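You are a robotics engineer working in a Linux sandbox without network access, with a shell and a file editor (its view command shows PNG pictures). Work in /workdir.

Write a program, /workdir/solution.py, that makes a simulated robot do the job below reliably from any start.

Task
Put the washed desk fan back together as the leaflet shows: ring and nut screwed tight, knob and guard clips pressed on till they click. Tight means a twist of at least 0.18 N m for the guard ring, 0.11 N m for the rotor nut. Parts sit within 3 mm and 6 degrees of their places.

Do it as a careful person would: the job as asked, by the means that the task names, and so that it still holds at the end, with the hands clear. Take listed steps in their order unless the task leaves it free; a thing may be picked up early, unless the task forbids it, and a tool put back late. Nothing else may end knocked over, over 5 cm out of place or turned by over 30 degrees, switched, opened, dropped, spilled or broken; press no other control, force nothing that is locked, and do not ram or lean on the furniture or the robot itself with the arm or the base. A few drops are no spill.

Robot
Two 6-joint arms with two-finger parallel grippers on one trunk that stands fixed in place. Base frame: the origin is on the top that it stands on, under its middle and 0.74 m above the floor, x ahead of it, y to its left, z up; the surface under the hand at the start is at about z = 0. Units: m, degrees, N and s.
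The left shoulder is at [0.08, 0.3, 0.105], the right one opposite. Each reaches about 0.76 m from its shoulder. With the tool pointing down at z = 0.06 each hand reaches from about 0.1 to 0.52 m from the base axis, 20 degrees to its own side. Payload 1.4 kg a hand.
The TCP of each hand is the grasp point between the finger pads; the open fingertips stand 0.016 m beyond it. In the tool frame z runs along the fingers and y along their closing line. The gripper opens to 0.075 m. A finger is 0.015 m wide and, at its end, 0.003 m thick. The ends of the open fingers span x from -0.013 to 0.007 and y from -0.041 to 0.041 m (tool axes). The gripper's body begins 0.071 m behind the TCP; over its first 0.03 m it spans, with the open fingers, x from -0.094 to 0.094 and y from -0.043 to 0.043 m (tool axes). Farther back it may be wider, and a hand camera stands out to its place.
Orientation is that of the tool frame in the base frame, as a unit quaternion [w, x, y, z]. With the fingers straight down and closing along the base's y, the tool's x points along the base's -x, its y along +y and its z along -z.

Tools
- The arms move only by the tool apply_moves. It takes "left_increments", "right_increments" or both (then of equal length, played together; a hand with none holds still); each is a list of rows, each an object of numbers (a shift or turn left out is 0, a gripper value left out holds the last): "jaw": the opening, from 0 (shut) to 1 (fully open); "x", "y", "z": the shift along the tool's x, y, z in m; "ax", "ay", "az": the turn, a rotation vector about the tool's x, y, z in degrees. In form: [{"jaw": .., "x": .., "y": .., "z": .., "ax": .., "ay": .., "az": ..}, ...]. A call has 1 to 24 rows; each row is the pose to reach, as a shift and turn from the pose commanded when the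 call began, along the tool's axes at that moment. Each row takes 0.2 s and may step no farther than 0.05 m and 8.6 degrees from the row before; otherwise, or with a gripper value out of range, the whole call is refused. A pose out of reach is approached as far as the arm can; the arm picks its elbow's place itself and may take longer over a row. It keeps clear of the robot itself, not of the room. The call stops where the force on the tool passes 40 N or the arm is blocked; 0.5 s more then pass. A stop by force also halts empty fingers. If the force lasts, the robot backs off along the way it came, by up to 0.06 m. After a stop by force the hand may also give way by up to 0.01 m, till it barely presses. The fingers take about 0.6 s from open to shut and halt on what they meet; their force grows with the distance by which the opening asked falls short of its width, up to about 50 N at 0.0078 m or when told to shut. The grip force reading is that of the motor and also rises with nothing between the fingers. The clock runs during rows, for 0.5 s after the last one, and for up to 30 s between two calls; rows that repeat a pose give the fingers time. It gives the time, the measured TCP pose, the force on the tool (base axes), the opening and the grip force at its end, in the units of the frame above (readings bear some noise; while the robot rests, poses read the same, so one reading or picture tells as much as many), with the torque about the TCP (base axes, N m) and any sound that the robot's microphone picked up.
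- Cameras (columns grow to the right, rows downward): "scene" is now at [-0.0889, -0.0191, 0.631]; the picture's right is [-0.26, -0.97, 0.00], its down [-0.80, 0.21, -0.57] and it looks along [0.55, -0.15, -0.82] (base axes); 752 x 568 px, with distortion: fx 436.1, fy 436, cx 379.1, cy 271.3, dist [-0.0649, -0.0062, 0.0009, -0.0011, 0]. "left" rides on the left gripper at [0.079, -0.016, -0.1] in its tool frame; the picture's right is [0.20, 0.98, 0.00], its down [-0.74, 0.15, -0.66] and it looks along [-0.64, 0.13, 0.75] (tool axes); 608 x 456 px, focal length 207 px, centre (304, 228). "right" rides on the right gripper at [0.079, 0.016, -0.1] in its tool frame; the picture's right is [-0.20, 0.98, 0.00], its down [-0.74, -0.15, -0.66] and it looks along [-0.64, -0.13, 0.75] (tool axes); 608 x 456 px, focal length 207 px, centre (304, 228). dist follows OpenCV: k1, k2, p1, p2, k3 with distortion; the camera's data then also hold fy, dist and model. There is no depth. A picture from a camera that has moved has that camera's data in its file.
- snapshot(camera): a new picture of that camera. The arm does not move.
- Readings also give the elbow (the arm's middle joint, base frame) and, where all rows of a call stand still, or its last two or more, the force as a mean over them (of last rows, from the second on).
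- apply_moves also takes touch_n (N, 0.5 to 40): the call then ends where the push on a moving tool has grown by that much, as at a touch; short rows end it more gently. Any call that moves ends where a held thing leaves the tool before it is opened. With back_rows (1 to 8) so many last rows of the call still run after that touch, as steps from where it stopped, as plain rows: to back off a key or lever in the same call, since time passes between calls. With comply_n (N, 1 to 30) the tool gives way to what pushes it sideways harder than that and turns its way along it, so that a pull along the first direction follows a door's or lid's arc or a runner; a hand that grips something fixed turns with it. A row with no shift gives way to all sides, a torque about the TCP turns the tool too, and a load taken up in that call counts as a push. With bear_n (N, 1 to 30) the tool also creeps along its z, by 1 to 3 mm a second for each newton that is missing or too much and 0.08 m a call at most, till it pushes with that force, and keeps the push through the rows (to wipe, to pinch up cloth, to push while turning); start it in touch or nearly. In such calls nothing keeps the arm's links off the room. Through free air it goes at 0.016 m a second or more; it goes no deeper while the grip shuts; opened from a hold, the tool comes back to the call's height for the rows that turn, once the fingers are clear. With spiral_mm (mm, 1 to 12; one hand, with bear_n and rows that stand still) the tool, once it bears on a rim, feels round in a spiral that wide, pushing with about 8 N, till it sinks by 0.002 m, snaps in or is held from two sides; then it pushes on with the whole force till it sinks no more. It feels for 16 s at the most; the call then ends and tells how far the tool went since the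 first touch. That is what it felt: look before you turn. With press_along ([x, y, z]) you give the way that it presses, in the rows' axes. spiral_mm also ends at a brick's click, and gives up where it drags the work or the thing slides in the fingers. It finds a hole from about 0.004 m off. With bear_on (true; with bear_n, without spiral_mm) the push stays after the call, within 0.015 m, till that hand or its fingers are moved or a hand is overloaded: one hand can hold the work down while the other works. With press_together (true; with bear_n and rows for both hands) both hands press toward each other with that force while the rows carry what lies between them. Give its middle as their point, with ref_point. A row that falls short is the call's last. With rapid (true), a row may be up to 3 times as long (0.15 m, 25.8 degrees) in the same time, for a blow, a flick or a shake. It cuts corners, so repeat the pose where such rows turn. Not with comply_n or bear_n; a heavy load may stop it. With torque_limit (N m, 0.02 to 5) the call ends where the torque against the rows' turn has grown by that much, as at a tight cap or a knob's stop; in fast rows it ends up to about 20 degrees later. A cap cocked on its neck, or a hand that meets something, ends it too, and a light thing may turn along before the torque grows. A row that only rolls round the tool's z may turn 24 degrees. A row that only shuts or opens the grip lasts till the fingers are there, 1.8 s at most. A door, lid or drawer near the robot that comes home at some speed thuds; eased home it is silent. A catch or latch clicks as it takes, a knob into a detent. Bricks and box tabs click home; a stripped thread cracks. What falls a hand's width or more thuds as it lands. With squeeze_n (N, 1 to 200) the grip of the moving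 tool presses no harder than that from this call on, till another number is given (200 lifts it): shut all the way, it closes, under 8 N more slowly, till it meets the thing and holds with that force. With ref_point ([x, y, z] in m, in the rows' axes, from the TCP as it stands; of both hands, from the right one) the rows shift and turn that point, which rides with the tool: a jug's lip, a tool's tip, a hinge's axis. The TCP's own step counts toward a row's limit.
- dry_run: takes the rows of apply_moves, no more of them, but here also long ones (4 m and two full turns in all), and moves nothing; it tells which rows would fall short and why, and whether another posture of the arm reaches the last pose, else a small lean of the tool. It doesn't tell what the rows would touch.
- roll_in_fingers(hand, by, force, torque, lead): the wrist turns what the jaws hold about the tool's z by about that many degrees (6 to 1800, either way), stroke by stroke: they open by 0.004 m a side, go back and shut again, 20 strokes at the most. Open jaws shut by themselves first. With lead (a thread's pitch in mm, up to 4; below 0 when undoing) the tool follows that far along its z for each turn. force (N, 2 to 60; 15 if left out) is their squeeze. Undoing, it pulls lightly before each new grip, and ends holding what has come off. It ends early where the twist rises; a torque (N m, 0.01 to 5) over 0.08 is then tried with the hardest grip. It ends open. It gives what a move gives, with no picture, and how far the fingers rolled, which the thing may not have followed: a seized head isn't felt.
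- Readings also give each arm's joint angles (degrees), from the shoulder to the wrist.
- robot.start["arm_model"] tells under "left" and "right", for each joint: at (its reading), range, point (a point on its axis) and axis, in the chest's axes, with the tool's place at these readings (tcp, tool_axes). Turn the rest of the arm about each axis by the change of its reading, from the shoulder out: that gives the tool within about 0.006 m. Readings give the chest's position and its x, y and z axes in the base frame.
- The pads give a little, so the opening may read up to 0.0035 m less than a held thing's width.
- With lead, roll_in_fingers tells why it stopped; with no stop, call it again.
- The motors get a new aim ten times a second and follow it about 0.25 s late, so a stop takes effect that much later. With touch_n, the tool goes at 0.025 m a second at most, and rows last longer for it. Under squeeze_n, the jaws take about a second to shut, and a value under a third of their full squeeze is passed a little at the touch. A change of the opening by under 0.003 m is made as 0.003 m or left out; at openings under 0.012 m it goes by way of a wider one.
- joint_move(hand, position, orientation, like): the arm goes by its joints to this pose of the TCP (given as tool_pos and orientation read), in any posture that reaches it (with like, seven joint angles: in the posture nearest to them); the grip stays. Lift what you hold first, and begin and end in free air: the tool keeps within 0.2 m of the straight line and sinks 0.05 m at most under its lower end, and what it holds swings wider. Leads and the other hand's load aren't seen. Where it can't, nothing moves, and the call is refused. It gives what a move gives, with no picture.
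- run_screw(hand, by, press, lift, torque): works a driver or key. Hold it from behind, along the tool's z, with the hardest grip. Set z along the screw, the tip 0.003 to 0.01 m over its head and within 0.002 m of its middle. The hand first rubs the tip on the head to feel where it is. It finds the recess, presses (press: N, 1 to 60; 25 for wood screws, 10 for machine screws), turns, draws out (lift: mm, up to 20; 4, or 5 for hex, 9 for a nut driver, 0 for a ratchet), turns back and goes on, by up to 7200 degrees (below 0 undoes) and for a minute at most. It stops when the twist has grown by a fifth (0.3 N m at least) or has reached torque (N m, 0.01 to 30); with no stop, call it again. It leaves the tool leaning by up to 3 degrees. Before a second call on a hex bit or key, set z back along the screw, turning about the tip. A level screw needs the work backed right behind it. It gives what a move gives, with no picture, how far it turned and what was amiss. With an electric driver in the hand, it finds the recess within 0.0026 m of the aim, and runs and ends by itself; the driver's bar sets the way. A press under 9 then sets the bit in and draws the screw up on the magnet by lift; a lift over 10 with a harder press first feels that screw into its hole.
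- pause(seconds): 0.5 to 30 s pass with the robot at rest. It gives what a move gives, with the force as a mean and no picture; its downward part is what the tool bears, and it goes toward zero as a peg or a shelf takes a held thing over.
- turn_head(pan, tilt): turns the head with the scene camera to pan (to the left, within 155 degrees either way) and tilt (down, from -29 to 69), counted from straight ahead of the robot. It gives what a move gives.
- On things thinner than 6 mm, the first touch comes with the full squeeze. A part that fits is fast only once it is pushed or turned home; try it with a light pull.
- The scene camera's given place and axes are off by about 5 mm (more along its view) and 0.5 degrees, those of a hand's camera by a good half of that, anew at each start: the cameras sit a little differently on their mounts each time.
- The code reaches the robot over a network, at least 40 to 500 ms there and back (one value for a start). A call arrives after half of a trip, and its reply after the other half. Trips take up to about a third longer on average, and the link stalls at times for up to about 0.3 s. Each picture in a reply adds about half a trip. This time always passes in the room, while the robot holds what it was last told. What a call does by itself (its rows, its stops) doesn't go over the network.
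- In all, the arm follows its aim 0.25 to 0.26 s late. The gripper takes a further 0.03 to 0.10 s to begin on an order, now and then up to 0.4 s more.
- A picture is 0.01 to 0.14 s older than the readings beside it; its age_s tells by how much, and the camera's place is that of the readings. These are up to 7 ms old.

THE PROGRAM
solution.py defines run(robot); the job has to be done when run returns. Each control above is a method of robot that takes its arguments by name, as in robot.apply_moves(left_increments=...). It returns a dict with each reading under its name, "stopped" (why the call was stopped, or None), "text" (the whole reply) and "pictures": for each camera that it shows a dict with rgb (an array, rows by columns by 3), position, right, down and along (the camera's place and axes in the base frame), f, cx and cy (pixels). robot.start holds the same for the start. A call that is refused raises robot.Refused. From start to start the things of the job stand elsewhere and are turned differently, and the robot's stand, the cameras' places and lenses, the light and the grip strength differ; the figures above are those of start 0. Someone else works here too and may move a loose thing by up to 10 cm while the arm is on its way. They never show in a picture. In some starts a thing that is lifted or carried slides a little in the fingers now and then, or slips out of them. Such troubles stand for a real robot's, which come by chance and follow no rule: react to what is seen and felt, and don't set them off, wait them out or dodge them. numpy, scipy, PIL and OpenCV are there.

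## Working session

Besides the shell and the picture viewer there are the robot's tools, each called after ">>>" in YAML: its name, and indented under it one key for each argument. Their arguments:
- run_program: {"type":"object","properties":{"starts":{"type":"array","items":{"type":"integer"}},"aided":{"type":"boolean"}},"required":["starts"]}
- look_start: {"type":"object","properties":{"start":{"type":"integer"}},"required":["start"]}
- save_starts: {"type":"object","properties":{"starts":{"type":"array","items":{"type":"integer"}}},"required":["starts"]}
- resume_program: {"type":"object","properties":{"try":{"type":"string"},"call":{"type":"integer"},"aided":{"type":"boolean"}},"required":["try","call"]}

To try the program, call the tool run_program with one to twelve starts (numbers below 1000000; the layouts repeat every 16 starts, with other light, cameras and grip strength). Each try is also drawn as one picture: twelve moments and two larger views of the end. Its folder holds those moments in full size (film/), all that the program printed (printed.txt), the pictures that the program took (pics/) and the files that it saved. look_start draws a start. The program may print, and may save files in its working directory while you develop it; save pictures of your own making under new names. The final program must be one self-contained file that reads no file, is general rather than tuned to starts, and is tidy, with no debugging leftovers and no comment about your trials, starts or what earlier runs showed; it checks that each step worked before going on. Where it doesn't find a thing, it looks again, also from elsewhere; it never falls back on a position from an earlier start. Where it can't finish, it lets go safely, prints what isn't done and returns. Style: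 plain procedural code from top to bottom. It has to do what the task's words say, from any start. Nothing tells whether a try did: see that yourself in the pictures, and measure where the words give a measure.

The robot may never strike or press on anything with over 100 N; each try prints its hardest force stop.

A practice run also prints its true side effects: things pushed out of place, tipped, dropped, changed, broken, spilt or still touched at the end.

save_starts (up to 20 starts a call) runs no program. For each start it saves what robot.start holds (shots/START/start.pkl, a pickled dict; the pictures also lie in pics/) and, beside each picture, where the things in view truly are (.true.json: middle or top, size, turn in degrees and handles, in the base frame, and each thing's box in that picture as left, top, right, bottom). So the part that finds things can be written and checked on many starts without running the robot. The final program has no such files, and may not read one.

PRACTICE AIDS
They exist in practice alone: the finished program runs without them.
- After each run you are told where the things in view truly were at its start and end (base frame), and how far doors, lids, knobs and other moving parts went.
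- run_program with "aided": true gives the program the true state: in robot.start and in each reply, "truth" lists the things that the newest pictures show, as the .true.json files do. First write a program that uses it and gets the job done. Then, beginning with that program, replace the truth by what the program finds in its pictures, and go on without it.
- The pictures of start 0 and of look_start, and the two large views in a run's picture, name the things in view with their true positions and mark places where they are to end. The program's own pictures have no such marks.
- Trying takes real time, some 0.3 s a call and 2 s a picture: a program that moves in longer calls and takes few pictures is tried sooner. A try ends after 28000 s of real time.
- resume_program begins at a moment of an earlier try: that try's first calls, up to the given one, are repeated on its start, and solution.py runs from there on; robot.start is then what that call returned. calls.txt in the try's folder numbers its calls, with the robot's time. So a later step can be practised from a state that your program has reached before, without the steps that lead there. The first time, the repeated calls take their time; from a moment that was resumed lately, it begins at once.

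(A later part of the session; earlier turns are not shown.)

```bash
cd /workdir; cat src/c_cameras.py src/d_shapes.py
```

```text
# ----------------------------------------------------------------- cameras

def make_view(name, picture):
    view = dict(name=name, rgb=picture['rgb'], given=given_pose(picture), clock=NOW['reply']['clock'],
                f=np.array([picture['f'], picture.get('fy', picture['f'])]),
                centre=np.array([picture['cx'], picture['cy']]), dist=np.array(picture.get('dist', np.zeros(5))),
                arms={h: (ARM[h]['q'].copy(), ARM[h]['slack'].copy(), NOW['reply'][h + '_finger_gap']) for h in HANDS})
    view['pose'] = modelled_pose(view)
    return view


def look(name):
    return make_view(name, call('snapshot', camera=name)['pictures'][name])


def modelled_pose(view):
    """Where the camera truly was, by the calibration."""
    name = view['name']
    if name == 'scene':
        return STAND['pose'] @ view['given'] @ STAND['head']
    q, slack, _ = view['arms'][name]
    return true_tool(name, q, slack) @ ARM[name]['camera'] @ ARM[name]['mount']


def to_pixels(view, local):
    """Pixels of points given in the camera's frame."""
    xy = local[..., :2] / np.maximum(local[..., 2:], 1e-3)
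    if view['name'] == 'scene':
        k1, k2, p1, p2, k3 = view['dist']
        x, y = xy[..., 0], xy[..., 1]
        r2 = np.minimum(x * x + y * y, 2.)
        scale = 1 + r2 * (k1 + r2 * (k2 + r2 * k3))
        xy = np.stack([x * scale + 2 * p1 * x * y + p2 * (r2 + 2 * x * x),
                       y * scale + p1 * (r2 + 2 * y * y) + 2 * p2 * x * y], -1)
    return xy * view['f'] + view['centre'] - 0.5


def project(view, points):
    return to_pixels(view, apply(inv(view['pose']), points))


def sample(image, pixels):
    pixels = np.asarray(pixels, np.float32)
    return cv2.remap(image, pixels[..., 0], pixels[..., 1], cv2.INTER_LINEAR, borderMode=cv2.BORDER_REPLICATE)


def inside(view, pixels, border=2):
    height, width = view['rgb'].shape[:2]
    return np.all((pixels > border) & (pixels < np.array([width, height]) - 1 - border), -1)


# ------------------------------------------------------------- calibration
# Marks on the room, seen from several postures, give the joint offsets and the camera mounts.

def find_marks(view):
    """Finds features in the picture as turned to face straight ahead, where they look alike from all postures."""
    facing = orthonormal([[0, -1, 0], [-0.34, 0, -0.94], [0.94, 0, -0.34]])
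    focal, centre = (420., [500, 60]) if view['name'] == 'scene' else (300., [560, 330])
    turn = view['pose'][:3, :3].T @ facing
    grid = np.stack([*np.meshgrid(np.arange(1120.), np.arange(800.)), np.ones((800, 1120))], -1)
    grid[..., :2] = (grid[..., :2] - centre) / focal
    local = grid @ turn.T
    pixels = to_pixels(view, local).astype(np.float32)
    grey = cv2.cvtColor(view['rgb'], cv2.COLOR_RGB2GRAY)
    free = np.ones_like(grey)
    if view['name'] != 'scene':
        free[175:] = cv2.erode(np.uint8(cv2.blur(grey, (7, 7)) > 0.5 * np.median(grey)), np.ones((13, 13)))[175:]
        free[275:, 125:485] = 0
    mask = np.uint8(inside(view, pixels, 4) & (local[..., 2] > 0.3 * np.linalg.norm(local, axis=-1))) * sample(free, pixels)
    turned = cv2.remap(grey, pixels[..., 0], pixels[..., 1], cv2.INTER_CUBIC)
    sift = cv2.SIFT_create(1500, contrastThreshold=0.025, enable_precise_upscale=True)
    points, view['looks'] = sift.detectAndCompute(turned, mask)
    local = np.array([[(k.pt[0] - centre[0]) / focal, (k.pt[1] - centre[1]) / focal, 1] for k in points]).reshape(-1, 3) @ turn.T
    view['marks'] = local[:, :2] / local[:, 2:]
    view['matches'] = {}


def match_marks(a, b):
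    if min(len(a['marks']), len(b['marks'])) < 20:
        return np.zeros((0, 2), int)
    pairs = np.array([(m.queryIdx, m.trainIdx) for m, n in cv2.BFMatcher().knnMatch(a['looks'], b['looks'], k=2)
                      if m.distance < 0.72 * n.distance], int).reshape(-1, 2)
    if len(pairs) < 15:
        return pairs[:0]
    _, fits = cv2.findEssentialMat(a['marks'][pairs[:, 0]], b['marks'][pairs[:, 1]], np.eye(3), cv2.RANSAC, 0.999, 0.005)
    return pairs[fits.ravel() > 0] if fits is not None and fits.sum() >= 15 else pairs[:0]


def mark_tracks(views):
    """For each sighting of a mark that three or more views share: the view, the mark and where it was seen."""
    first = np.cumsum([0] + [len(v['marks']) for v in views])
    links = []
    for i, a in enumerate(views):
        nearest = sorted(range(i), key=lambda k: norm(gap(a['pose'], views[k]['pose']) * ([1] * 3 + [0.1] * 3)))
        for k in nearest[:6] + nearest[6::3]:
            if k not in a['matches']:
                a['matches'][k] = match_marks(a, views[k])
        links += [pairs + [first[i], first[k]] for k, pairs in a['matches'].items()]
    links = np.vstack(links)
    _, mark = connected_components(sparse.coo_matrix((np.ones(len(links)), links.T), (first[-1],) * 2), directed=False)
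    seer = np.repeat(np.arange(len(views)), np.diff(first))
    count = np.bincount(mark)
    keep = ((count >= 3) & (np.bincount(np.unique(np.c_[mark, seer], axis=0)[:, 0]) >= 0.85 * count))[mark]
    return seer[keep], np.unique(mark[keep], return_inverse=True)[1], np.vstack([v['marks'] for v in views])[keep]


def sum_by(index, values, count):
    picker = sparse.csr_matrix((np.ones(len(index)), (index, np.arange(len(index)))), (count, len(index)))
    return (picker @ values.reshape(len(index), -1)).reshape(count, *values.shape[1:])


def calibration_values():
    mount = lambda t: gap(np.eye(4), t)
    return np.concatenate([np.concatenate([mount(ARM[h]['mount']), ARM[h]['offset'], ARM[h]['shift']]) for h in HANDS]
                          + [mount(STAND['head'])])


def set_calibration(values):
    for hand, v in zip(HANDS, values[:30].reshape(2, 15)):
        ARM[hand].update(mount=nudged(np.eye(4), v[:6]), offset=v[6:12], shift=v[12:])
    STAND['head'] = nudged(np.eye(4), values[30:])


def calibration_levers(view):
    """How the view's modelled pose changes with each calibration value."""
    j = np.zeros((6, 36))
    first = 30 if view['name'] == 'scene' else 15 * HANDS.index(view['name'])
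    t = modelled_pose(view)
    j[:3, first:first + 3] = j[3:, first + 3:first + 6] = t[:3, :3]
    if view['name'] != 'scene':
        _, points, axes = chain(view['name'], link_angles(view['name'], view['arms'][view['name']][0]))
        j[:, first + 6:first + 12] = levers(t[:3, 3], apply(footing(view['name']), points), axes)
        j[:3, first + 12:first + 15] = np.eye(3)
    return j


def calibrate(views):
    """Bundle adjustment of marks, views and calibration. Returns how many sightings fit in each view."""
    for view in views:
        if 'marks' not in view:
            find_marks(view)
    seer, mark, seen = mark_tracks(views)
    n_views, n_marks = len(views), mark.max() + 1
    poses = np.array([modelled_pose(v) for v in views])
    focal = np.array([v['f'][0] for v in views])[seer, None]
    d = np.einsum('nij,nj->ni', poses[seer, :3, :3], np.c_[seen, np.ones(len(seen))])
    across = np.eye(3) - d[:, :, None] * d[:, None] / (d * d).sum(1)[:, None, None]
    guess = poses[seer, :3, 3] + 0.5 * d
    marks = np.linalg.solve(sum_by(mark, across + 0.002 * np.eye(3), n_marks),
                            sum_by(mark, across @ poses[seer, :3, 3:] + 0.002 * guess[..., None], n_marks))[..., 0]
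    doubt = np.array(2 * ([3 * MM] * 3 + [0.25 * DEG] * 3 + [4 * DEG] * 6 + [8 * MM, 4 * MM, 1.5 * MM])
                     + [5 * MM] * 3 + [0.5 * DEG] * 3)
    wobble = np.array([0.35 * MM] * 3 + [0.07 * DEG] * 3)
    for turn in range(22):
        arms = marks[mark] - poses[seer, :3, 3]
        local = np.einsum('nji,nj->ni', poses[seer, :3, :3], arms)
        depth = np.maximum(local[:, 2:], 0.02)
        miss = (seen - local[:, :2] / depth) * focal
        size, scale = np.linalg.norm(miss, axis=1), max(0.4, 25 * 0.7 ** turn)
        weight = ((local[:, 2] > 0.04) * (size < max(3., 20 * scale)) / (1 + (size / scale) ** 2) / scale ** 2)[:, None, None]
        lens = np.concatenate([np.broadcast_to(np.eye(2), (len(seen), 2, 2)), (-local[:, :2] / depth)[..., None]], 2)
        by_mark = lens * (focal / depth)[..., None] @ poses[seer, :3, :3].transpose(0, 2, 1)
        by_view = np.concatenate([-by_mark, np.cross(by_mark, arms[:, None])], 2)
        mark_t, view_t = weight * by_mark.transpose(0, 2, 1), weight * by_view.transpose(0, 2, 1)
        spread = np.linalg.inv(sum_by(mark, mark_t @ by_mark, n_marks) + 30 * np.eye(3))
        pull = sum_by(mark, mark_t @ miss[..., None], n_marks)
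        ties = sum_by(mark * n_views + seer, view_t @ by_mark, n_marks * n_views).reshape(n_marks, -1, 3)
        h, g = np.zeros((6 * n_views + 36,) * 2), np.zeros(6 * n_views + 36)
        h[:-36, :-36] -= np.tensordot(ties @ spread, ties, ([0, 2], [0, 2]))
        g[:-36] = sum_by(seer, view_t @ miss[..., None], n_views).ravel() - (ties @ spread @ pull).sum(0).ravel()
        for k, block in enumerate(sum_by(seer, view_t @ by_view, n_views)):
            h[6 * k:6 * k + 6, 6 * k:6 * k + 6] += block
            j = np.zeros((6, len(g)))
            j[:, 6 * k:6 * k + 6], j[:, -36:] = np.eye(6), -calibration_levers(views[k])
            j /= wobble[:, None]
            h += j.T @ j
            g += j.T @ (gap(poses[k], modelled_pose(views[k])) / wobble)
        h[-36:, -36:] += np.diag(doubt ** -2.)
        g[-36:] -= calibration_values() / doubt ** 2
        step = np.linalg.solve(h, g)
        marks += (spread @ (pull - ties.transpose(0, 2, 1) @ step[:-36, None]))[..., 0]
        poses = np.array([nudged(t, s) for t, s in zip(poses, step[:-36].reshape(-1, 6))])
        set_calibration(calibration_values() + step[-36:])
    for view, t in zip(views, poses):
        view['pose'] = t
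    return np.bincount(seer, size < 1., n_views)


# ------------------------------------------------------------------ shapes
# A shape is made of convex solids, sharp edges and wires. Its origin is the middle of its
# underside; the body's lies under the motor, with x toward the knob. Sizes are given in mm.

def circle(radius, centre=(0, 0), count=0):
    angles = np.linspace(0, 2 * math.pi, count or int(np.clip(3 * radius, 24, 128)), endpoint=False)
    return np.c_[np.cos(angles), np.sin(angles)] * radius + centre


def square(half, count=12):
    side = np.c_[np.full(count, half), np.linspace(-half, half, count + 2)[1:-1]]
    return np.vstack([side @ rot(UP * k * math.pi / 2)[:2, :2].T for k in range(4)])


def corners(x0, x1, half, yaw=0.):
    return np.array([[x0, -half], [x1, -half], [x1, half], [x0, half]]) @ rot(UP * yaw)[:2, :2].T


def at_height(outline, z):
    return np.c_[outline, np.full(len(outline), z)] * MM


def solid(colour, points):
    planes = ConvexHull(points).equations
    return dict(colour=colour, points=points, planes=planes[np.unique(planes.round(4), axis=0, return_index=True)[1]],
                centre=points.mean(0), radius=np.linalg.norm(points - points.mean(0), axis=1).max())


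def slab(colour, outline, z0, z1):
    return solid(colour, np.vstack([at_height(outline, z0), at_height(outline, z1)]))


def lathe(colour, profile, centre=(0, 0)):
    count = len(circle(max(r for r, _ in profile)))
    return solid(colour, np.vstack([at_height(circle(r, centre, count), z) for r, z in profile]))


def edge(outline, z, side=1, face=1):
    """Where a level face (up 1, down -1) meets a wall (outer 1, inner -1): points, tangents and both normals."""
    points = at_height(outline, z)
    ahead, behind = np.roll(points, -1, 0) - points, points - np.roll(points, 1, 0)
    straight = np.abs(np.linalg.norm(ahead, axis=1) - np.linalg.norm(behind, axis=1)) < 1e-6
    along = (ahead + behind) / np.linalg.norm(ahead + behind, axis=1)[:, None]
    return np.stack([points, along, side * np.cross(along, UP), np.tile(face * UP, (len(points), 1))], 1)[straight]


def hoop(radius, z):
    return edge(circle(radius), z)[:, :2]


def spokes(inner, outer, count):
    """Thirty-two wires between two (radius, height) places."""
    profile = np.linspace(inner, outer, count) * MM
    points = np.c_[profile[:, 0], np.zeros(count), profile[:, 1]]
    one = np.stack([points, np.tile((points[-1] - points[0]) / norm(points[-1] - points[0]), (count, 1))], 1)
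    return np.vstack([one @ rot(UP * (k + 0.5) * math.pi / 16).T for k in range(32)])


def shape(solids, edges, posts, wires=(), folds=0):
    """Posts: x, y, radius and top of what to keep clear of. Folds: in how many turns it looks the same; 0 for any."""
    return dict(solids=solids, edges=np.vstack(edges), posts=np.array(posts, float) * MM,
                wires=np.vstack([np.zeros((0, 2, 3)), *wires]), folds=folds)


def plain(form, within=0.):
    """The shape as a mere obstacle, but for what lies within this distance of its axis."""
    solids = [s if norm(s['centre'][:2]) < within else dict(s, colour=None) for s in form['solids']]
    return dict(form, solids=solids, edges=form['edges'][:None if within else 0])


def joined(form, part, place):
    """A shape with another one added at this place."""
    moved = lambda rows: np.concatenate([apply(place, rows[:, :1]), rows[:, 1:] @ place[:3, :3].T], 1)
    tops = apply(place, part['posts'][:, [0, 1, 3]])
    return dict(solids=form['solids'] + [solid(s['colour'], apply(place, s['points'])) for s in part['solids']],
                edges=np.vstack([form['edges'], moved(part['edges'])]), wires=form['wires'],
                posts=np.vstack([form['posts'], np.c_[tops[:, :2], part['posts'][:, 2], tops[:, 2]]]), folds=1)


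def base_outline(inset):
    return np.vstack([circle(r - inset, (x, s * y), 48) for s in (1, -1) for x, y, r in ((104.3, 20, 33.5), (-33.7, 34, 36.6))])


def blade(yaw):
    face = np.array([(16, -6.6, 4.7), (34, -18.4, 4.4), (46, -22.7, 4.5), (59.3, -19.4, 4.7), (72.7, -3, 4), (71.2, 18, 10.4),
                    (62, 39, 18), (50, 43.2, 18), (40.7, 40.5, 19.4), (32, 30, 19.3), (16, 4.4, 18.2)]) * MM
    return solid('green', np.vstack([face, face - UP * 1.5 * MM]) @ rot(UP * yaw).T)


def rim(z0, z1):
    return [slab(None, corners(85.3, 89.6, 17, k * math.pi / 8), z0 + 0.5, z1 - 0.5) for k in range(16)]


KNOB_PIN = np.array([112.5, 0.])
LUGS = [math.pi / 4 + k * math.pi / 2 for k in range(4)]
PINS = [101 * np.array([math.cos(a), math.sin(a)]) for a in LUGS]
SHAPES = {
    'body': shape(
        [solid('green', np.vstack([at_height(base_outline(i), z) for i, z in ((0, 4), (0, 16), (1.2, 18.8), (4, 20))])),
         lathe('green', [(23, 37), (33.6, 49), (36, 59), (36, 105)]),
         *[slab(None, corners(-13, 13, 5) + (0, y), 20, 82) for y in (-45, 45)],
         *[slab(None, corners(-12, 12, 12) + (0, y), 57, 82) for y in (-46, 46)],
         slab('cream', corners(-15, 15, 15), 105, 108.7), lathe('cream', [(13, 108.7), (13, 119.3), (12, 121)]),
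         lathe('steel', [(6.3, 121), (6.3, 126.2)]), lathe('steel', [(3.9, 126.2), (3.9, 166.6), (2.7, 168)]),
         lathe('steel', [(3, 20), (3, 30), (1.6, 31.3)], KNOB_PIN)],
        [edge(circle(36), 105), edge(square(15), 108.7), edge(circle(6.3), 126.2)],
        [(-34, 34, 38, 20), (-34, -34, 38, 20), (20, 0, 68, 20), (60, 0, 61, 20), (104, 20, 35, 20), (104, -20, 35, 20),
         (0, 0, 37, 105), (0, 46, 17, 82), (0, -46, 17, 82), (0, 0, 21, 109), (0, 0, 13, 121), (0, 0, 6, 168),
         (*KNOB_PIN, 3, 31)], folds=1),
    'knob': shape([lathe('cream', [(13.1, 0), (13.1, 14.1), (10.5, 16)])], [edge(circle(13.1), 14.1)], [(0, 0, 13, 16)]),
    'rear guard': shape(
        [part for a, pin in zip(LUGS, PINS) for part in
         (slab('cream', corners(89, 109, 7.8, a), 43, 48), lathe('cream', [(3, 48), (3, 60.6), (1.6, 62)], pin),
          slab(None, corners(15.7, 27.5, 27.5, a - math.pi / 4), 0.3, 3.7))] + rim(42, 48),
        [edge(square(28, 16), 4), edge(square(15.2), 4, -1), edge(square(15.2), 0, -1, -1),
         edge(circle(91), 48), edge(circle(84.5), 48, -1), edge(circle(91), 42, 1, -1), edge(circle(84.5), 42, -1, -1)],
        [(0, 0, 85, 4), *[(*p, 12, 15) for p in circle(70, count=24)], *[(*p, 5, 48) for p in circle(86.5, count=48)],
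         *[(*pin, 9, 48) for pin in PINS], *[(*pin, 3, 62) for pin in PINS]],
        [spokes((42, 5.9), (77, 13.7), 6), spokes((81, 16), (84.4, 35), 4), hoop(81, 12.5)], folds=4),
    'ring': shape([lathe('orange', [(21.7, 0), (21.7, 12)])], [edge(circle(21.8), 12), edge(circle(13.1), 12, -1)],
                  [(0, 0, 22, 12)]),
    'rotor': shape([lathe('green', [(18, 0), (18, 30)]), *[blade(k * math.pi / 2) for k in range(4)]],
                   [edge(circle(18), 30), edge(circle(4.1), 30, -1)], [(0, 0, 76, 21), (0, 0, 18, 30)], folds=4),
    'nut': shape([lathe('orange', [(14, 0), (14, 14.5), (12, 17.7), (5.3, 20)])], [edge(circle(14), 14.5)],
                 [(0, 0, 14, 20)]),
    'front guard': shape(
        [lathe('green', [(22, 33), (22, 46), (20.3, 48)]), *[lathe(None, [(8.6, 0), (8.6, 4)], pin) for pin in PINS]]
        + rim(0, 6),
        [edge(circle(22), 46), edge(circle(91), 6), edge(circle(84.5), 6, -1), edge(circle(91), 0, 1, -1),
         *[edge(circle(r, pin), 4, side) for pin in PINS for r, side in ((8.7, 1), (3.2, -1))]],
        [(0, 0, 91, 7), (0, 0, 82, 25), (0, 0, 55, 30), (0, 0, 40, 33), (0, 0, 22, 48), *[(*pin, 9, 4) for pin in PINS]],
        [spokes((32, 31.3), (77, 23.9), 7), spokes((87.5, 11), (82.8, 18), 2), hoop(80, 23.8)], folds=4),
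    'clip': shape([lathe('green', [(7.1, 0), (7.1, 13.5), (5, 15)])], [edge(circle(7.1), 13.5)], [(0, 0, 7.5, 15)]),
}


def gripper_solids(opening):
    """The fingers and the palm in the tool frame, a little oversize, for what they hide."""
    inner = [(-7, -1, 17.5), (7.5, -1, 17.5), (-46, -1, -26), (-70, -1, -60), (10.5, -1, -68)]
    outer = [(-7, 4.5, 17.5), (7.5, 4.5, 17.5), (-46, 16, -26), (-70, 22, -68), (10.5, 22, -68)]
    finger = np.array(inner + outer) * MM + [0, opening / 2, 0]
    return [solid(None, finger), solid(None, finger * [1, -1, 1]), slab(None, corners(-100, 11, 52), -105, -57)]
```

```bash
cd /workdir; cat src/e_fitting.py src/f_planning.py
```

```text
# ----------------------------------------------------------------- fitting
# A thing is a dict with its kind, its pose and its doubt: how far that pose may be off, along
# and about the base axes or those of its frame. Fitting moves things till their outlines lie on
# the pictures' edges.

RIGID, STEADY, LOOSE = (1e-6, 1e-6), (0.4 * MM, 0.08 * DEG), (3 * MM, 0.5 * DEG)    # how far a view may sway


def thing(kind, place, across=3 * MM, up=1.5 * MM, lean=0.3 * DEG, turn=2 * DEG):
    return dict(kind=kind, shape=SHAPES[kind], pose=place, doubt=np.array([across, across, up, lean, lean, turn]))


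def colour_share(rgb, colour):
    """From 0 to 1, how much these pixels look like the colour."""
    r, g, b = np.moveaxis(np.log(np.asarray(rgb, np.float32) + 6), -1, 0)
    if colour == 'green':
        value = (np.minimum(g - r, g - b) - 0.05) / 0.08
    elif colour == 'orange':
        value = (r - g - 0.42) / 0.2
    else:
        value = np.minimum((r - g + 0.04) / 0.06, (0.33 - r + g) / 0.1)
    return np.clip(value + 0.5, 0, 1)


def blockers(view, things):
    """The solids that may hide something in this view, each with its pose."""
    found = [(t['pose'], s) for t in things for s in t['shape']['solids']]
    for hand, (q, slack, opening) in view['arms'].items():
        if (hand, 'solids') not in view:
            view[hand, 'solids'] = gripper_solids(opening)
        own = view['pose'] @ inv(ARM[hand]['camera'] @ ARM[hand]['mount'])
        tool = own if hand == view['name'] else true_tool(hand, q, slack)
        found += [(tool, s) for s in view[hand, 'solids']]
    return found


def unhidden(eye, points, solids, own):
    """Whether each point is seen from the eye. Own names the solid whose outline it is part of."""
    seen = np.ones(len(points), bool)
    length = np.linalg.norm(points - eye, axis=1)
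    ways = (points - eye) / length[:, None]
    for place, s in solids:
        centre = apply(place, s['centre']) - eye
        near = np.flatnonzero(seen & (centre @ centre - (ways @ centre) ** 2 < s['radius'] ** 2) & (own != id(s)))
        normals = s['planes'][:, :3] @ place[:3, :3].T
        rate = ways[near] @ normals.T
        cross = -(normals @ (eye - place[:3, 3]) + s['planes'][:, 3]) / np.where(np.abs(rate) < 1e-9, 1e-9, rate)
        enter, leave = np.where(rate < 0, cross, 0).max(1), np.where(rate < 0, 9, cross).min(1)
        seen[near] = np.minimum(leave, length[near]) - enter < np.where(leave > length[near] - MM, 1.2 * MM, 0.)
    return seen


def outline_of(view, place, s, spacing):
    """Points and tangents round a solid's silhouette."""
    local = apply(inv(view['pose']) @ place, s['points'])
    if local[:, 2].min() < 0.005:
        return np.zeros((0, 2, 3))
    flat = local[:, :2] / local[:, 2:] * view['f']
    order = cv2.convexHull(flat.astype(np.float32), returnPoints=False).ravel()
    order = np.append(order, order[0])
    way = np.append(0, np.cumsum(np.linalg.norm(np.diff(flat[order], axis=0), axis=1) + 1e-9))
    stops = np.linspace(0, way[-1], int(np.clip(way[-1] / spacing, 12, 240)), endpoint=False)
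    k = np.searchsorted(way, stops, 'right') - 1
    a, b = s['points'][order[k]], s['points'][order[k + 1]]
    points = a + (b - a) * ((stops - way[k]) / np.diff(way)[k])[:, None]
    return np.stack([points, (b - a) / np.linalg.norm(b - a, axis=1)[:, None]], 1)


def traces(view, item, solids, spacing=2.5):
    """The visible points of a thing's outlines, edges and wires, with their normals in the picture."""
    form, place, eye = item['shape'], item['pose'], view['pose'][:3, 3]
    to_eye = apply(inv(place), eye) - form['edges'][:, 0]
    facing = np.einsum('nkj,nj->nk', form['edges'][:, 2:], to_eye / np.linalg.norm(to_eye, axis=1)[:, None]).max(1) > 0.05
    groups = [('edge', 0, form['edges'][facing, :2]), ('wire', 0, form['wires'])]
    groups += [(s['colour'], id(s), outline_of(view, place, s, spacing)) for s in form['solids'] if s['colour']]
    rows = np.vstack([g[2] for g in groups])
    sort, own = (np.repeat([g[k] for g in groups], [len(g[2]) for g in groups]) for k in (0, 1))
    points = apply(place, rows[:, 0])
    pixels = project(view, points)
    along = project(view, points + 1e-4 * rows[:, 1] @ place[:3, :3].T) - pixels
    along /= np.linalg.norm(along, axis=1)[:, None] + 1e-12
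    depth = apply(inv(view['pose']), points)[:, 2]
    keep = inside(view, pixels, 3) & (depth > 0.02)
    keep[keep] = unhidden(eye, points[keep], solids, own[keep])
    last = len(keep) - 1 - np.unique(np.round(pixels[::-1] / 1.5) @ [1, 4096], return_index=True)[1]
    keep &= np.isin(np.arange(len(keep)), last) | (own != 0)
    return dict(local=rows[keep, 0], points=points[keep], pixels=pixels[keep], sort=sort[keep], own=own[keep],
                normals=along[keep, ::-1] * [1, -1], scale=view['f'][0] / depth[keep])


def find_edges(view, trace, span):
    """For each traced point: how far along its normal the picture's edge lies, and how clear it is."""
    if 'smooth' not in view:
        view['smooth'] = cv2.GaussianBlur(view['rgb'].astype(np.float32), (0, 0), 0.6)
    steps = np.arange(-span - 4, span + 4.1, 0.5)
    line = trace['pixels'][:, None] + steps[:, None] * trace['normals'][:, None]
    sideways = trace['normals'][:, None, ::-1] * [1, -1]
    profile = sum(sample(view['smooth'], line + k * sideways) for k in (-1, 0, 1)) / 3
    shifted = lambda k: profile[:, 8 + k:len(steps) - 8 + k]
    level = np.sqrt(shifted(0).mean(2) + 25)
    strength = np.linalg.norm(shifted(1) - shifted(-1), axis=2) / level
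    for colour in ('green', 'orange', 'cream'):
        rows = trace['sort'] == colour
        within, beyond = colour_share(shifted(-4)[rows], colour), colour_share(shifted(4)[rows], colour)
        strength[rows] *= (0.15 + 0.85 * within) * (1 - 0.4 * beyond * (colour != 'cream'))
    for k, rows in ((3, trace['scale'] < 1000), (5, trace['scale'] >= 1000)):
        rows = rows & (trace['sort'] == 'wire')
        ridge = (2 * shifted(0) - shifted(k) - shifted(-k))[rows].mean(2)
        strength[rows] = np.maximum(ridge - 0.3 * np.abs(shifted(k) - shifted(-k))[rows].mean(2), 0) / level[rows]
    steps, before, here, after = steps[9:-9], strength[:, :-2], strength[:, 1:-1], strength[:, 2:]
    merit = np.sqrt(here) * ((here >= before) & (here > after)) * np.exp(-0.5 * (steps / (0.6 * span)) ** 2)
    rows, best = np.arange(len(merit)), merit.argmax(1)
    before, here, after = before[rows, best], here[rows, best], after[rows, best]
    offset = steps[best] + np.clip(0.25 * (after - before) / np.maximum(2 * here - before - after, 1e-6), -0.25, 0.25)
    return offset, np.clip((here - 0.25) / 0.9, 0, 1) * (merit[rows, best] > 0)


def right_colour(views, item, others):
    """How much of a small part's face has its colour in these views."""
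    s = item['shape']['solids'][0]
    points, shares = apply(item['pose'], s['centre'] + 0.7 * (s['points'] - s['centre'])), [[1.]]
    for view in views:
        pixels = project(view, points)
        seen = inside(view, pixels) & unhidden(view['pose'][:3, 3], points, blockers(view, others), np.zeros(len(points)))
        shares.append(colour_share(sample(view['rgb'], pixels[None])[0], s['colour'])[seen])
    return np.concatenate(shares).mean()


def leeway(item):
    """The six steps that the doubt stands for, as columns."""
    frame = item.get('frame', pose(item['pose'][:3, 3]))
    lever = np.block([[np.eye(3), skew(frame[:3, 3] - item['pose'][:3, 3])], [np.zeros((3, 3)), np.eye(3)]])
    return lever @ np.kron(np.eye(2), frame[:3, :3]) * item['doubt']


def fit(views, things, others=(), spans=(3, 2.2, 1.5, 1, 0.7), sways=None):
    """Refines the things' poses, and a little the views'. Each thing is told how well it fits, in all and at its lugs.

    Bright things look a little larger than they are, so in each view each outline may swell or shrink."""
    views = [dict(view, doubt=np.repeat(sway, 3)) for view, sway in zip(views, sways or [STEADY] * len(views))]
    movers = list(things) + views
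    first = [m['pose'] for m in movers]
    swell = np.zeros(len(things) * len(views))
    prior = block_diag(*[np.linalg.inv(s @ s.T) for s in map(leeway, movers)], np.eye(len(swell)) / 0.4 ** 2)
    for span in spans:
        rows, misses, weights, owners, radii = [np.zeros((0, len(prior)))], [[]], [[]], [[]], [[]]
        for v, view in enumerate(views):
            solids = blockers(view, list(things) + list(others))
            for k, item in enumerate(things):
                trace = traces(view, item, solids)
                points = trace['points']
                if len(points) < 4:
                    continue
                pixels = round(np.clip(span * MM * np.median(trace['scale']), 2 + (span > 2), 12))
                offset, clarity = find_edges(view, trace, pixels)
                slope = np.stack([((project(view, points + e) - trace['pixels']) * trace['normals']).sum(1)
                                  for e in 1e-5 * np.eye(3)], 1) / 1e-5
                j = np.zeros((len(points), len(prior)))
                for m, sign in ((k, 1), (len(things) + v, -1)):
                    j[:, 6 * m:6 * m + 6] = sign * np.c_[slope, np.cross(points - movers[m]['pose'][:3, 3], slope)]
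                outer = j[:, 6 * len(movers) + v * len(things) + k] = trace['own'] != 0
                rows, misses = rows + [j / pixels], misses + [(offset - outer * swell[v * len(things) + k]) / pixels]
                weights, owners = weights + [clarity], owners + [np.full(len(points), k)]
                radii.append(np.linalg.norm(trace['local'][:, :2], axis=1))
        j, miss, clarity, owner, radius = (np.concatenate(a) for a in (rows, misses, weights, owners, radii))
        drift = np.concatenate([gap(a, m['pose']) for a, m in zip(first, movers)] + [swell])
        step = np.zeros(len(prior))
        for width in (0.6, 0.4, 0.3, 0.3):
            weight = 5 * clarity / (1 + ((miss - j @ step) / width) ** 2) ** 2
            step = np.linalg.solve(j.T * weight @ j + prior, j.T * weight @ miss - prior @ drift)
        for k, mover in enumerate(movers):
            mover['pose'] = nudged(mover['pose'], step[6 * k:6 * k + 6])
        swell += step[6 * len(movers):]
    hit = (np.abs(miss - j @ step) < 0.4) * np.minimum(1, 3 * clarity)
    for k, item in enumerate(things):
        item['fits'] = hit[owner == k].sum() / max(20, (owner == k).sum())
        item['lugs'] = hit[(owner == k) & (radius > 0.094)].sum() / max(20, ((owner == k) & (radius > 0.094)).sum())
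        if not item['shape']['folds']:
            item['fits'] *= min(1., 0.15 + 1.6 * right_colour(views, item, [t for t in (*things, *others) if t is not item]))
    return views


def edge_field(view, blur):
    """Per pixel, how surely an edge runs there and which way: the structure tensor, normalised."""
    if ('field', blur) not in view:
        image = np.sqrt(cv2.GaussianBlur(view['rgb'].astype(np.float32), (0, 0), 0.7) + 15)
        gx, gy = (cv2.Sobel(image, cv2.CV_32F, *d) / 8 for d in ((1, 0), (0, 1)))
        parts = np.stack([(gx * gx - gy * gy).sum(2), 2 * (gx * gy).sum(2), (gx * gx + gy * gy).sum(2)], 2)
        parts = parts[..., :2] / (parts[..., 2:] + 0.3 ** 2)
        view['field', blur] = cv2.GaussianBlur(parts, (0, 0), blur)
    return view['field', blur]


def scores(view, item, steps, blur, others=()):
    """How well the thing's traces lie on edges of the picture after each of these steps."""
    trace = traces(view, item, blockers(view, [item, *others]))
    pick = np.unique(np.linspace(0, len(trace['points']) - 1, 300).astype(int))[:len(trace['points'])]
    if len(pick) < 8:
        return np.zeros(len(steps))
    arms, (nx, ny) = trace['points'][pick] - item['pose'][:3, 3], trace['normals'][pick].T
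    pixels = project(view, trace['points'][pick] + steps[:, None, :3] + np.cross(steps[:, None, 3:], arms))
    field = sample(edge_field(view, blur), pixels) * inside(view, pixels)[..., None]
    return (field[..., 0] * (nx * nx - ny * ny) + field[..., 1] * 2 * nx * ny).mean(1)


def search(views, item, others=()):
    """Moves the thing to the place within its doubt where it lies best on the pictures' edges."""
    draws = np.random.default_rng(0).standard_normal((600, 6)) @ leeway(item).T
    draws[0] = 0
    for size, blur in ((1., 3.), (0.4, 1.5), (0.15, 1.)):
        merit = sum(scores(view, item, draws * size, blur, others) for view in views)
        item['pose'] = nudged(item['pose'], size * draws[merit.argmax()])
    return item


# ---------------------------------------------------------------- planning
# The arms and their loads are balls; what stands on the table is upright posts.

FINGER_BALLS = np.array([(3.5, 1.5, 13.5, 2.5), (-3.5, 1.5, 13.5, 2.5), (4, 2, 9, 3), (-8, 2, 9.5, 3), (3, 3, 4, 4.5),
                         (-11.5, 3, 4, 4.5), (2, 4, -5, 6), (-8, 4, -5, 6), (-18, 4, -5, 6), (-1, 6, -20, 9), (-16, 6, -20, 9),
                         (-30, 6, -21, 9), (-4, 9, -42, 13), (-25, 9, -42, 13), (-47, 9, -42, 13)]) * MM
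PALM_BALLS = np.array([*[(x, y, -80, 24) for x in (-10, -45, -80) for y in (-28, 0, 28)], (-44, 0, -115, 42),
                       (25, 0, -105, 18), (55, 0, -108, 18), (-75, 0, -170, 45)]) * MM
MAST = np.array([0, 0, 0.05, 0.7])
RIM = 0.011    # the height of the trays


def part(kind):
    return next((t for t in WORLD if t['kind'] == kind), None)


def others_of(*things):
    return [t for t in WORLD if not any(t is u for u in things)]


def missing(kind):
    """How many parts of this kind are still to go on the body."""
    return (4 if kind == 'clip' else 1) - sum(t['kind'] == kind for t in FITTED)


def fan_shape():
    """The body with the parts on it. The rear guard has some play, so once that is on, it alone tells the turn."""
    form = SHAPES['body'] if missing('rear guard') else plain(SHAPES['body'], 0.01)
    for item in FITTED:
        shown = plain(item['shape'], {'knob': 0., 'rotor': 0.01}.get(item['kind'], 1.))
        form = joined(form, dict(plain(shown), solids=[]) if 'turned' in item else shown, item['seat'])
    return form


def other_hand(hand):
    return HANDS[hand == 'left']


def posts_of(things):
    rows = [MAST]
    for item in things:
        posts = item['shape']['posts']
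        tops = apply(item['pose'], posts[:, [0, 1, 3]])
        grown = posts[:, 2] + (0.008 if lean_of(item['pose']) > 0.5 else 0)
        rows += list(np.c_[tops[:, :2], grown, np.maximum(tops[:, 2], item['pose'][2, 3] + posts[:, 2] * math.sin(lean_of(item['pose'])))])
    return np.array(rows)


def hand_balls(hand, opening):
    finger = FINGER_BALLS + [0, opening / 2, 0, 0]
    return np.vstack([finger, finger * [1, -1, 1, 1], PALM_BALLS, [*ARM[hand]['camera'][:3, 3] + [0.006, 0, -0.005], 0.02]])


def load_balls(hand):
    load = ARM[hand]['load']
    if load is None:
        return np.zeros((0, 4))
    form = load['shape']
    points = np.vstack([form['edges'][::5, 0]] + [s['points'][::3] for s in form['solids']])
    points = points[::1 + len(points) // 90]
    return np.c_[apply(load['grip'], points), np.full(len(points), 2 * MM)]


def arm_balls(hand, q, carried):
    """The balls of an arm at these angles; carried are those that ride with the tool."""
    tool, points, _ = chain(hand, link_angles(hand, q))
    links = np.vstack([np.linspace(points[2], points[3], 5), (points[1] + 2 * points[2]) / 3])
    balls = np.vstack([np.c_[apply(tool, carried[:, :3]), carried[:, 3]], np.c_[links, np.full(len(links), 0.045)]])
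    balls[:, :3] = apply(footing(hand), balls[:, :3])
    return balls


def surroundings(hand, ignore=()):
    """The posts, and the balls of the other arm and of both shoulders."""
    other = other_hand(hand)
    posts = np.vstack([posts_of(others_of(*ignore, *[ARM[h]['load'] for h in HANDS])), FLOOR['heaps']])
    carried = np.vstack([hand_balls(other, finger_gap(other)), load_balls(other)])
    shoulders = [(*ARM[h]['point'][0, :2], z, radius) for h in HANDS for z, radius in ((0.04, 0.04), (0.105, 0.055))]
    return posts, np.vstack([arm_balls(other, ARM[other]['q'], carried), shoulders])


def post_room(balls, posts):
    """How far each ball's middle is from the nearest post."""
    across = np.linalg.norm(balls[:, None, :2] - posts[:, :2], axis=2) - posts[:, 2]
    above = balls[:, 2:3] - posts[:, 3]
    return (np.hypot(np.maximum(across, 0), np.maximum(above, 0)) + np.minimum(np.maximum(across, above), 0)).min(1, initial=1.)


def clearance(balls, posts, others, floor=RIM):
    """The least room round these balls. The floor counts for the small ones; the large ones stay above the trays."""
    x, y, z, radius = balls.T
    to_arm = (np.linalg.norm(balls[:, None, :3] - others[:, :3], axis=2) - others[:, 3]).min(1) - 0.01
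    to_leaflet = (FLOOR['back'] - x) * 0.91 + np.minimum(z, 0.4) * 0.42
    to_sides = np.minimum(FLOOR['side']['left'] - y, FLOOR['side']['right'] + y)
    to_floor = z - np.where(radius > 7 * MM, RIM, floor)
    return float((np.minimum.reduce([post_room(balls, posts), to_arm, to_leaflet, to_sides, to_floor]) - radius).min())


def roomy(hand, q, room=0.012):
    return q is not None and clearance(arm_balls(hand, q, hand_balls(hand, finger_gap(hand))), *surroundings(hand)) > room


def posture(hand, point, heading, tilt, offset=(0, 0, 0)):
    """Motor angles with this offset from the TCP at the point; the fingers lean farther out if they must."""
    for extra in range(0, 60, 3):
        axes = hand_axes(heading, tilt + extra * DEG)
        q = motor_angles(hand, pose(point - axes @ np.array(offset, float), axes))
        if margin(hand, q) > 3 * DEG:
            return q
    return None


def ways_out(hand, q):
    """Postures above this one, from which the arm may swing."""
    tool = true_tool(hand, q)
    place, side = tool[:3, 3], bearing(hand, tool[:3, 3])
    heading, tilt = heading_of(tool), tilt_of(tool)
    found = [q]
    for height in (0.12, 0.18, 0.24, 0.3, 0.36):
        if height > place[2] + 0.02:
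            found.append(posture(hand, np.append(place[:2], height), side + wrap(heading - side) * (1 if height < 0.2 else 0.5), tilt))
    for height in (0.2, 0.28, 0.36):
        found.append(posture(hand, around(hand, side, min(0.22, reach(hand, place)), height), side, 0.3))
    return [q for q in found if q is not None]


def route(hand, goal):
    """Corners of a path to these motor angles that keeps clear of everything, or None."""
    start, room = ARM[hand]['q'], surroundings(hand)
    carried = np.vstack([hand_balls(hand, finger_gap(hand)), load_balls(hand)])
    free = lambda q: clearance(arm_balls(hand, q, carried), *room)
    at_start, at_goal = free(start), free(goal)
    nodes = [ways_out(hand, start), ways_out(hand, goal)]
    length = lambda a, b: norm((a - b) * [0.4, 0.45, 0.35, 0.2, 0.15, 0.06])
    known = {}

    def passable(a, b, wide):
        key = a.tobytes(), b.tobytes(), wide
        if key not in known:
            steps = np.linspace(a, b, 2 + int(length(a, b) / 0.012))[1:]
            known[key] = all(free(q) > min(wide, at_start - 0.003 + 0.2 * length(q, start), at_goal - 0.003 + 0.2 * length(q, goal))
                             for q in steps[np.argsort(np.arange(len(steps)) % 4, kind='stable')])
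        return known[key]

    ways = [[start, a, b, goal] for a in nodes[0] for b in nodes[1]]
    ways += [[start, a, c, d, b, goal] for a in nodes[0][1:3] for c in nodes[0][-3:] for d in nodes[1][-3:] for b in nodes[1][1:3]]
    ways.sort(key=lambda way: sum(map(length, way, way[1:])))
    for wide in (0.025, 0.012):
        for way in ways:
            legs = [(a, b) for a, b in zip(way, way[1:]) if a is not b]
            if all(passable(a, b, wide) for a, b in legs):
                return [start] + [b for _, b in legs]
    return None


def travel(hand, goal):
    corners = route(hand, goal) if goal is not None else None
    return corners is not None and drive(hand, paced(hand, corners, 0.025 if ARM[hand]['load'] else 0.035), learn=True)


def parked(hand):
    """A posture out of the other arm's way, as far to the side as there is room."""
    for angle in np.radians((60, 45, 30, 15)) * (1 if hand == 'left' else -1):
        q = posture(hand, around(hand, angle, 0.19, 0.26), angle, 0.5)
        balls = arm_balls(hand, q, hand_balls(hand, FULL_GAP))
        if (np.abs(balls[:, 1]) + balls[:, 3]).max() < FLOOR['side'][hand] - 0.02:
            break
    return q


def park(hand):
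    return norm(parked(hand) - ARM[hand]['q']) < 4 * DEG or travel(hand, parked(hand))
```

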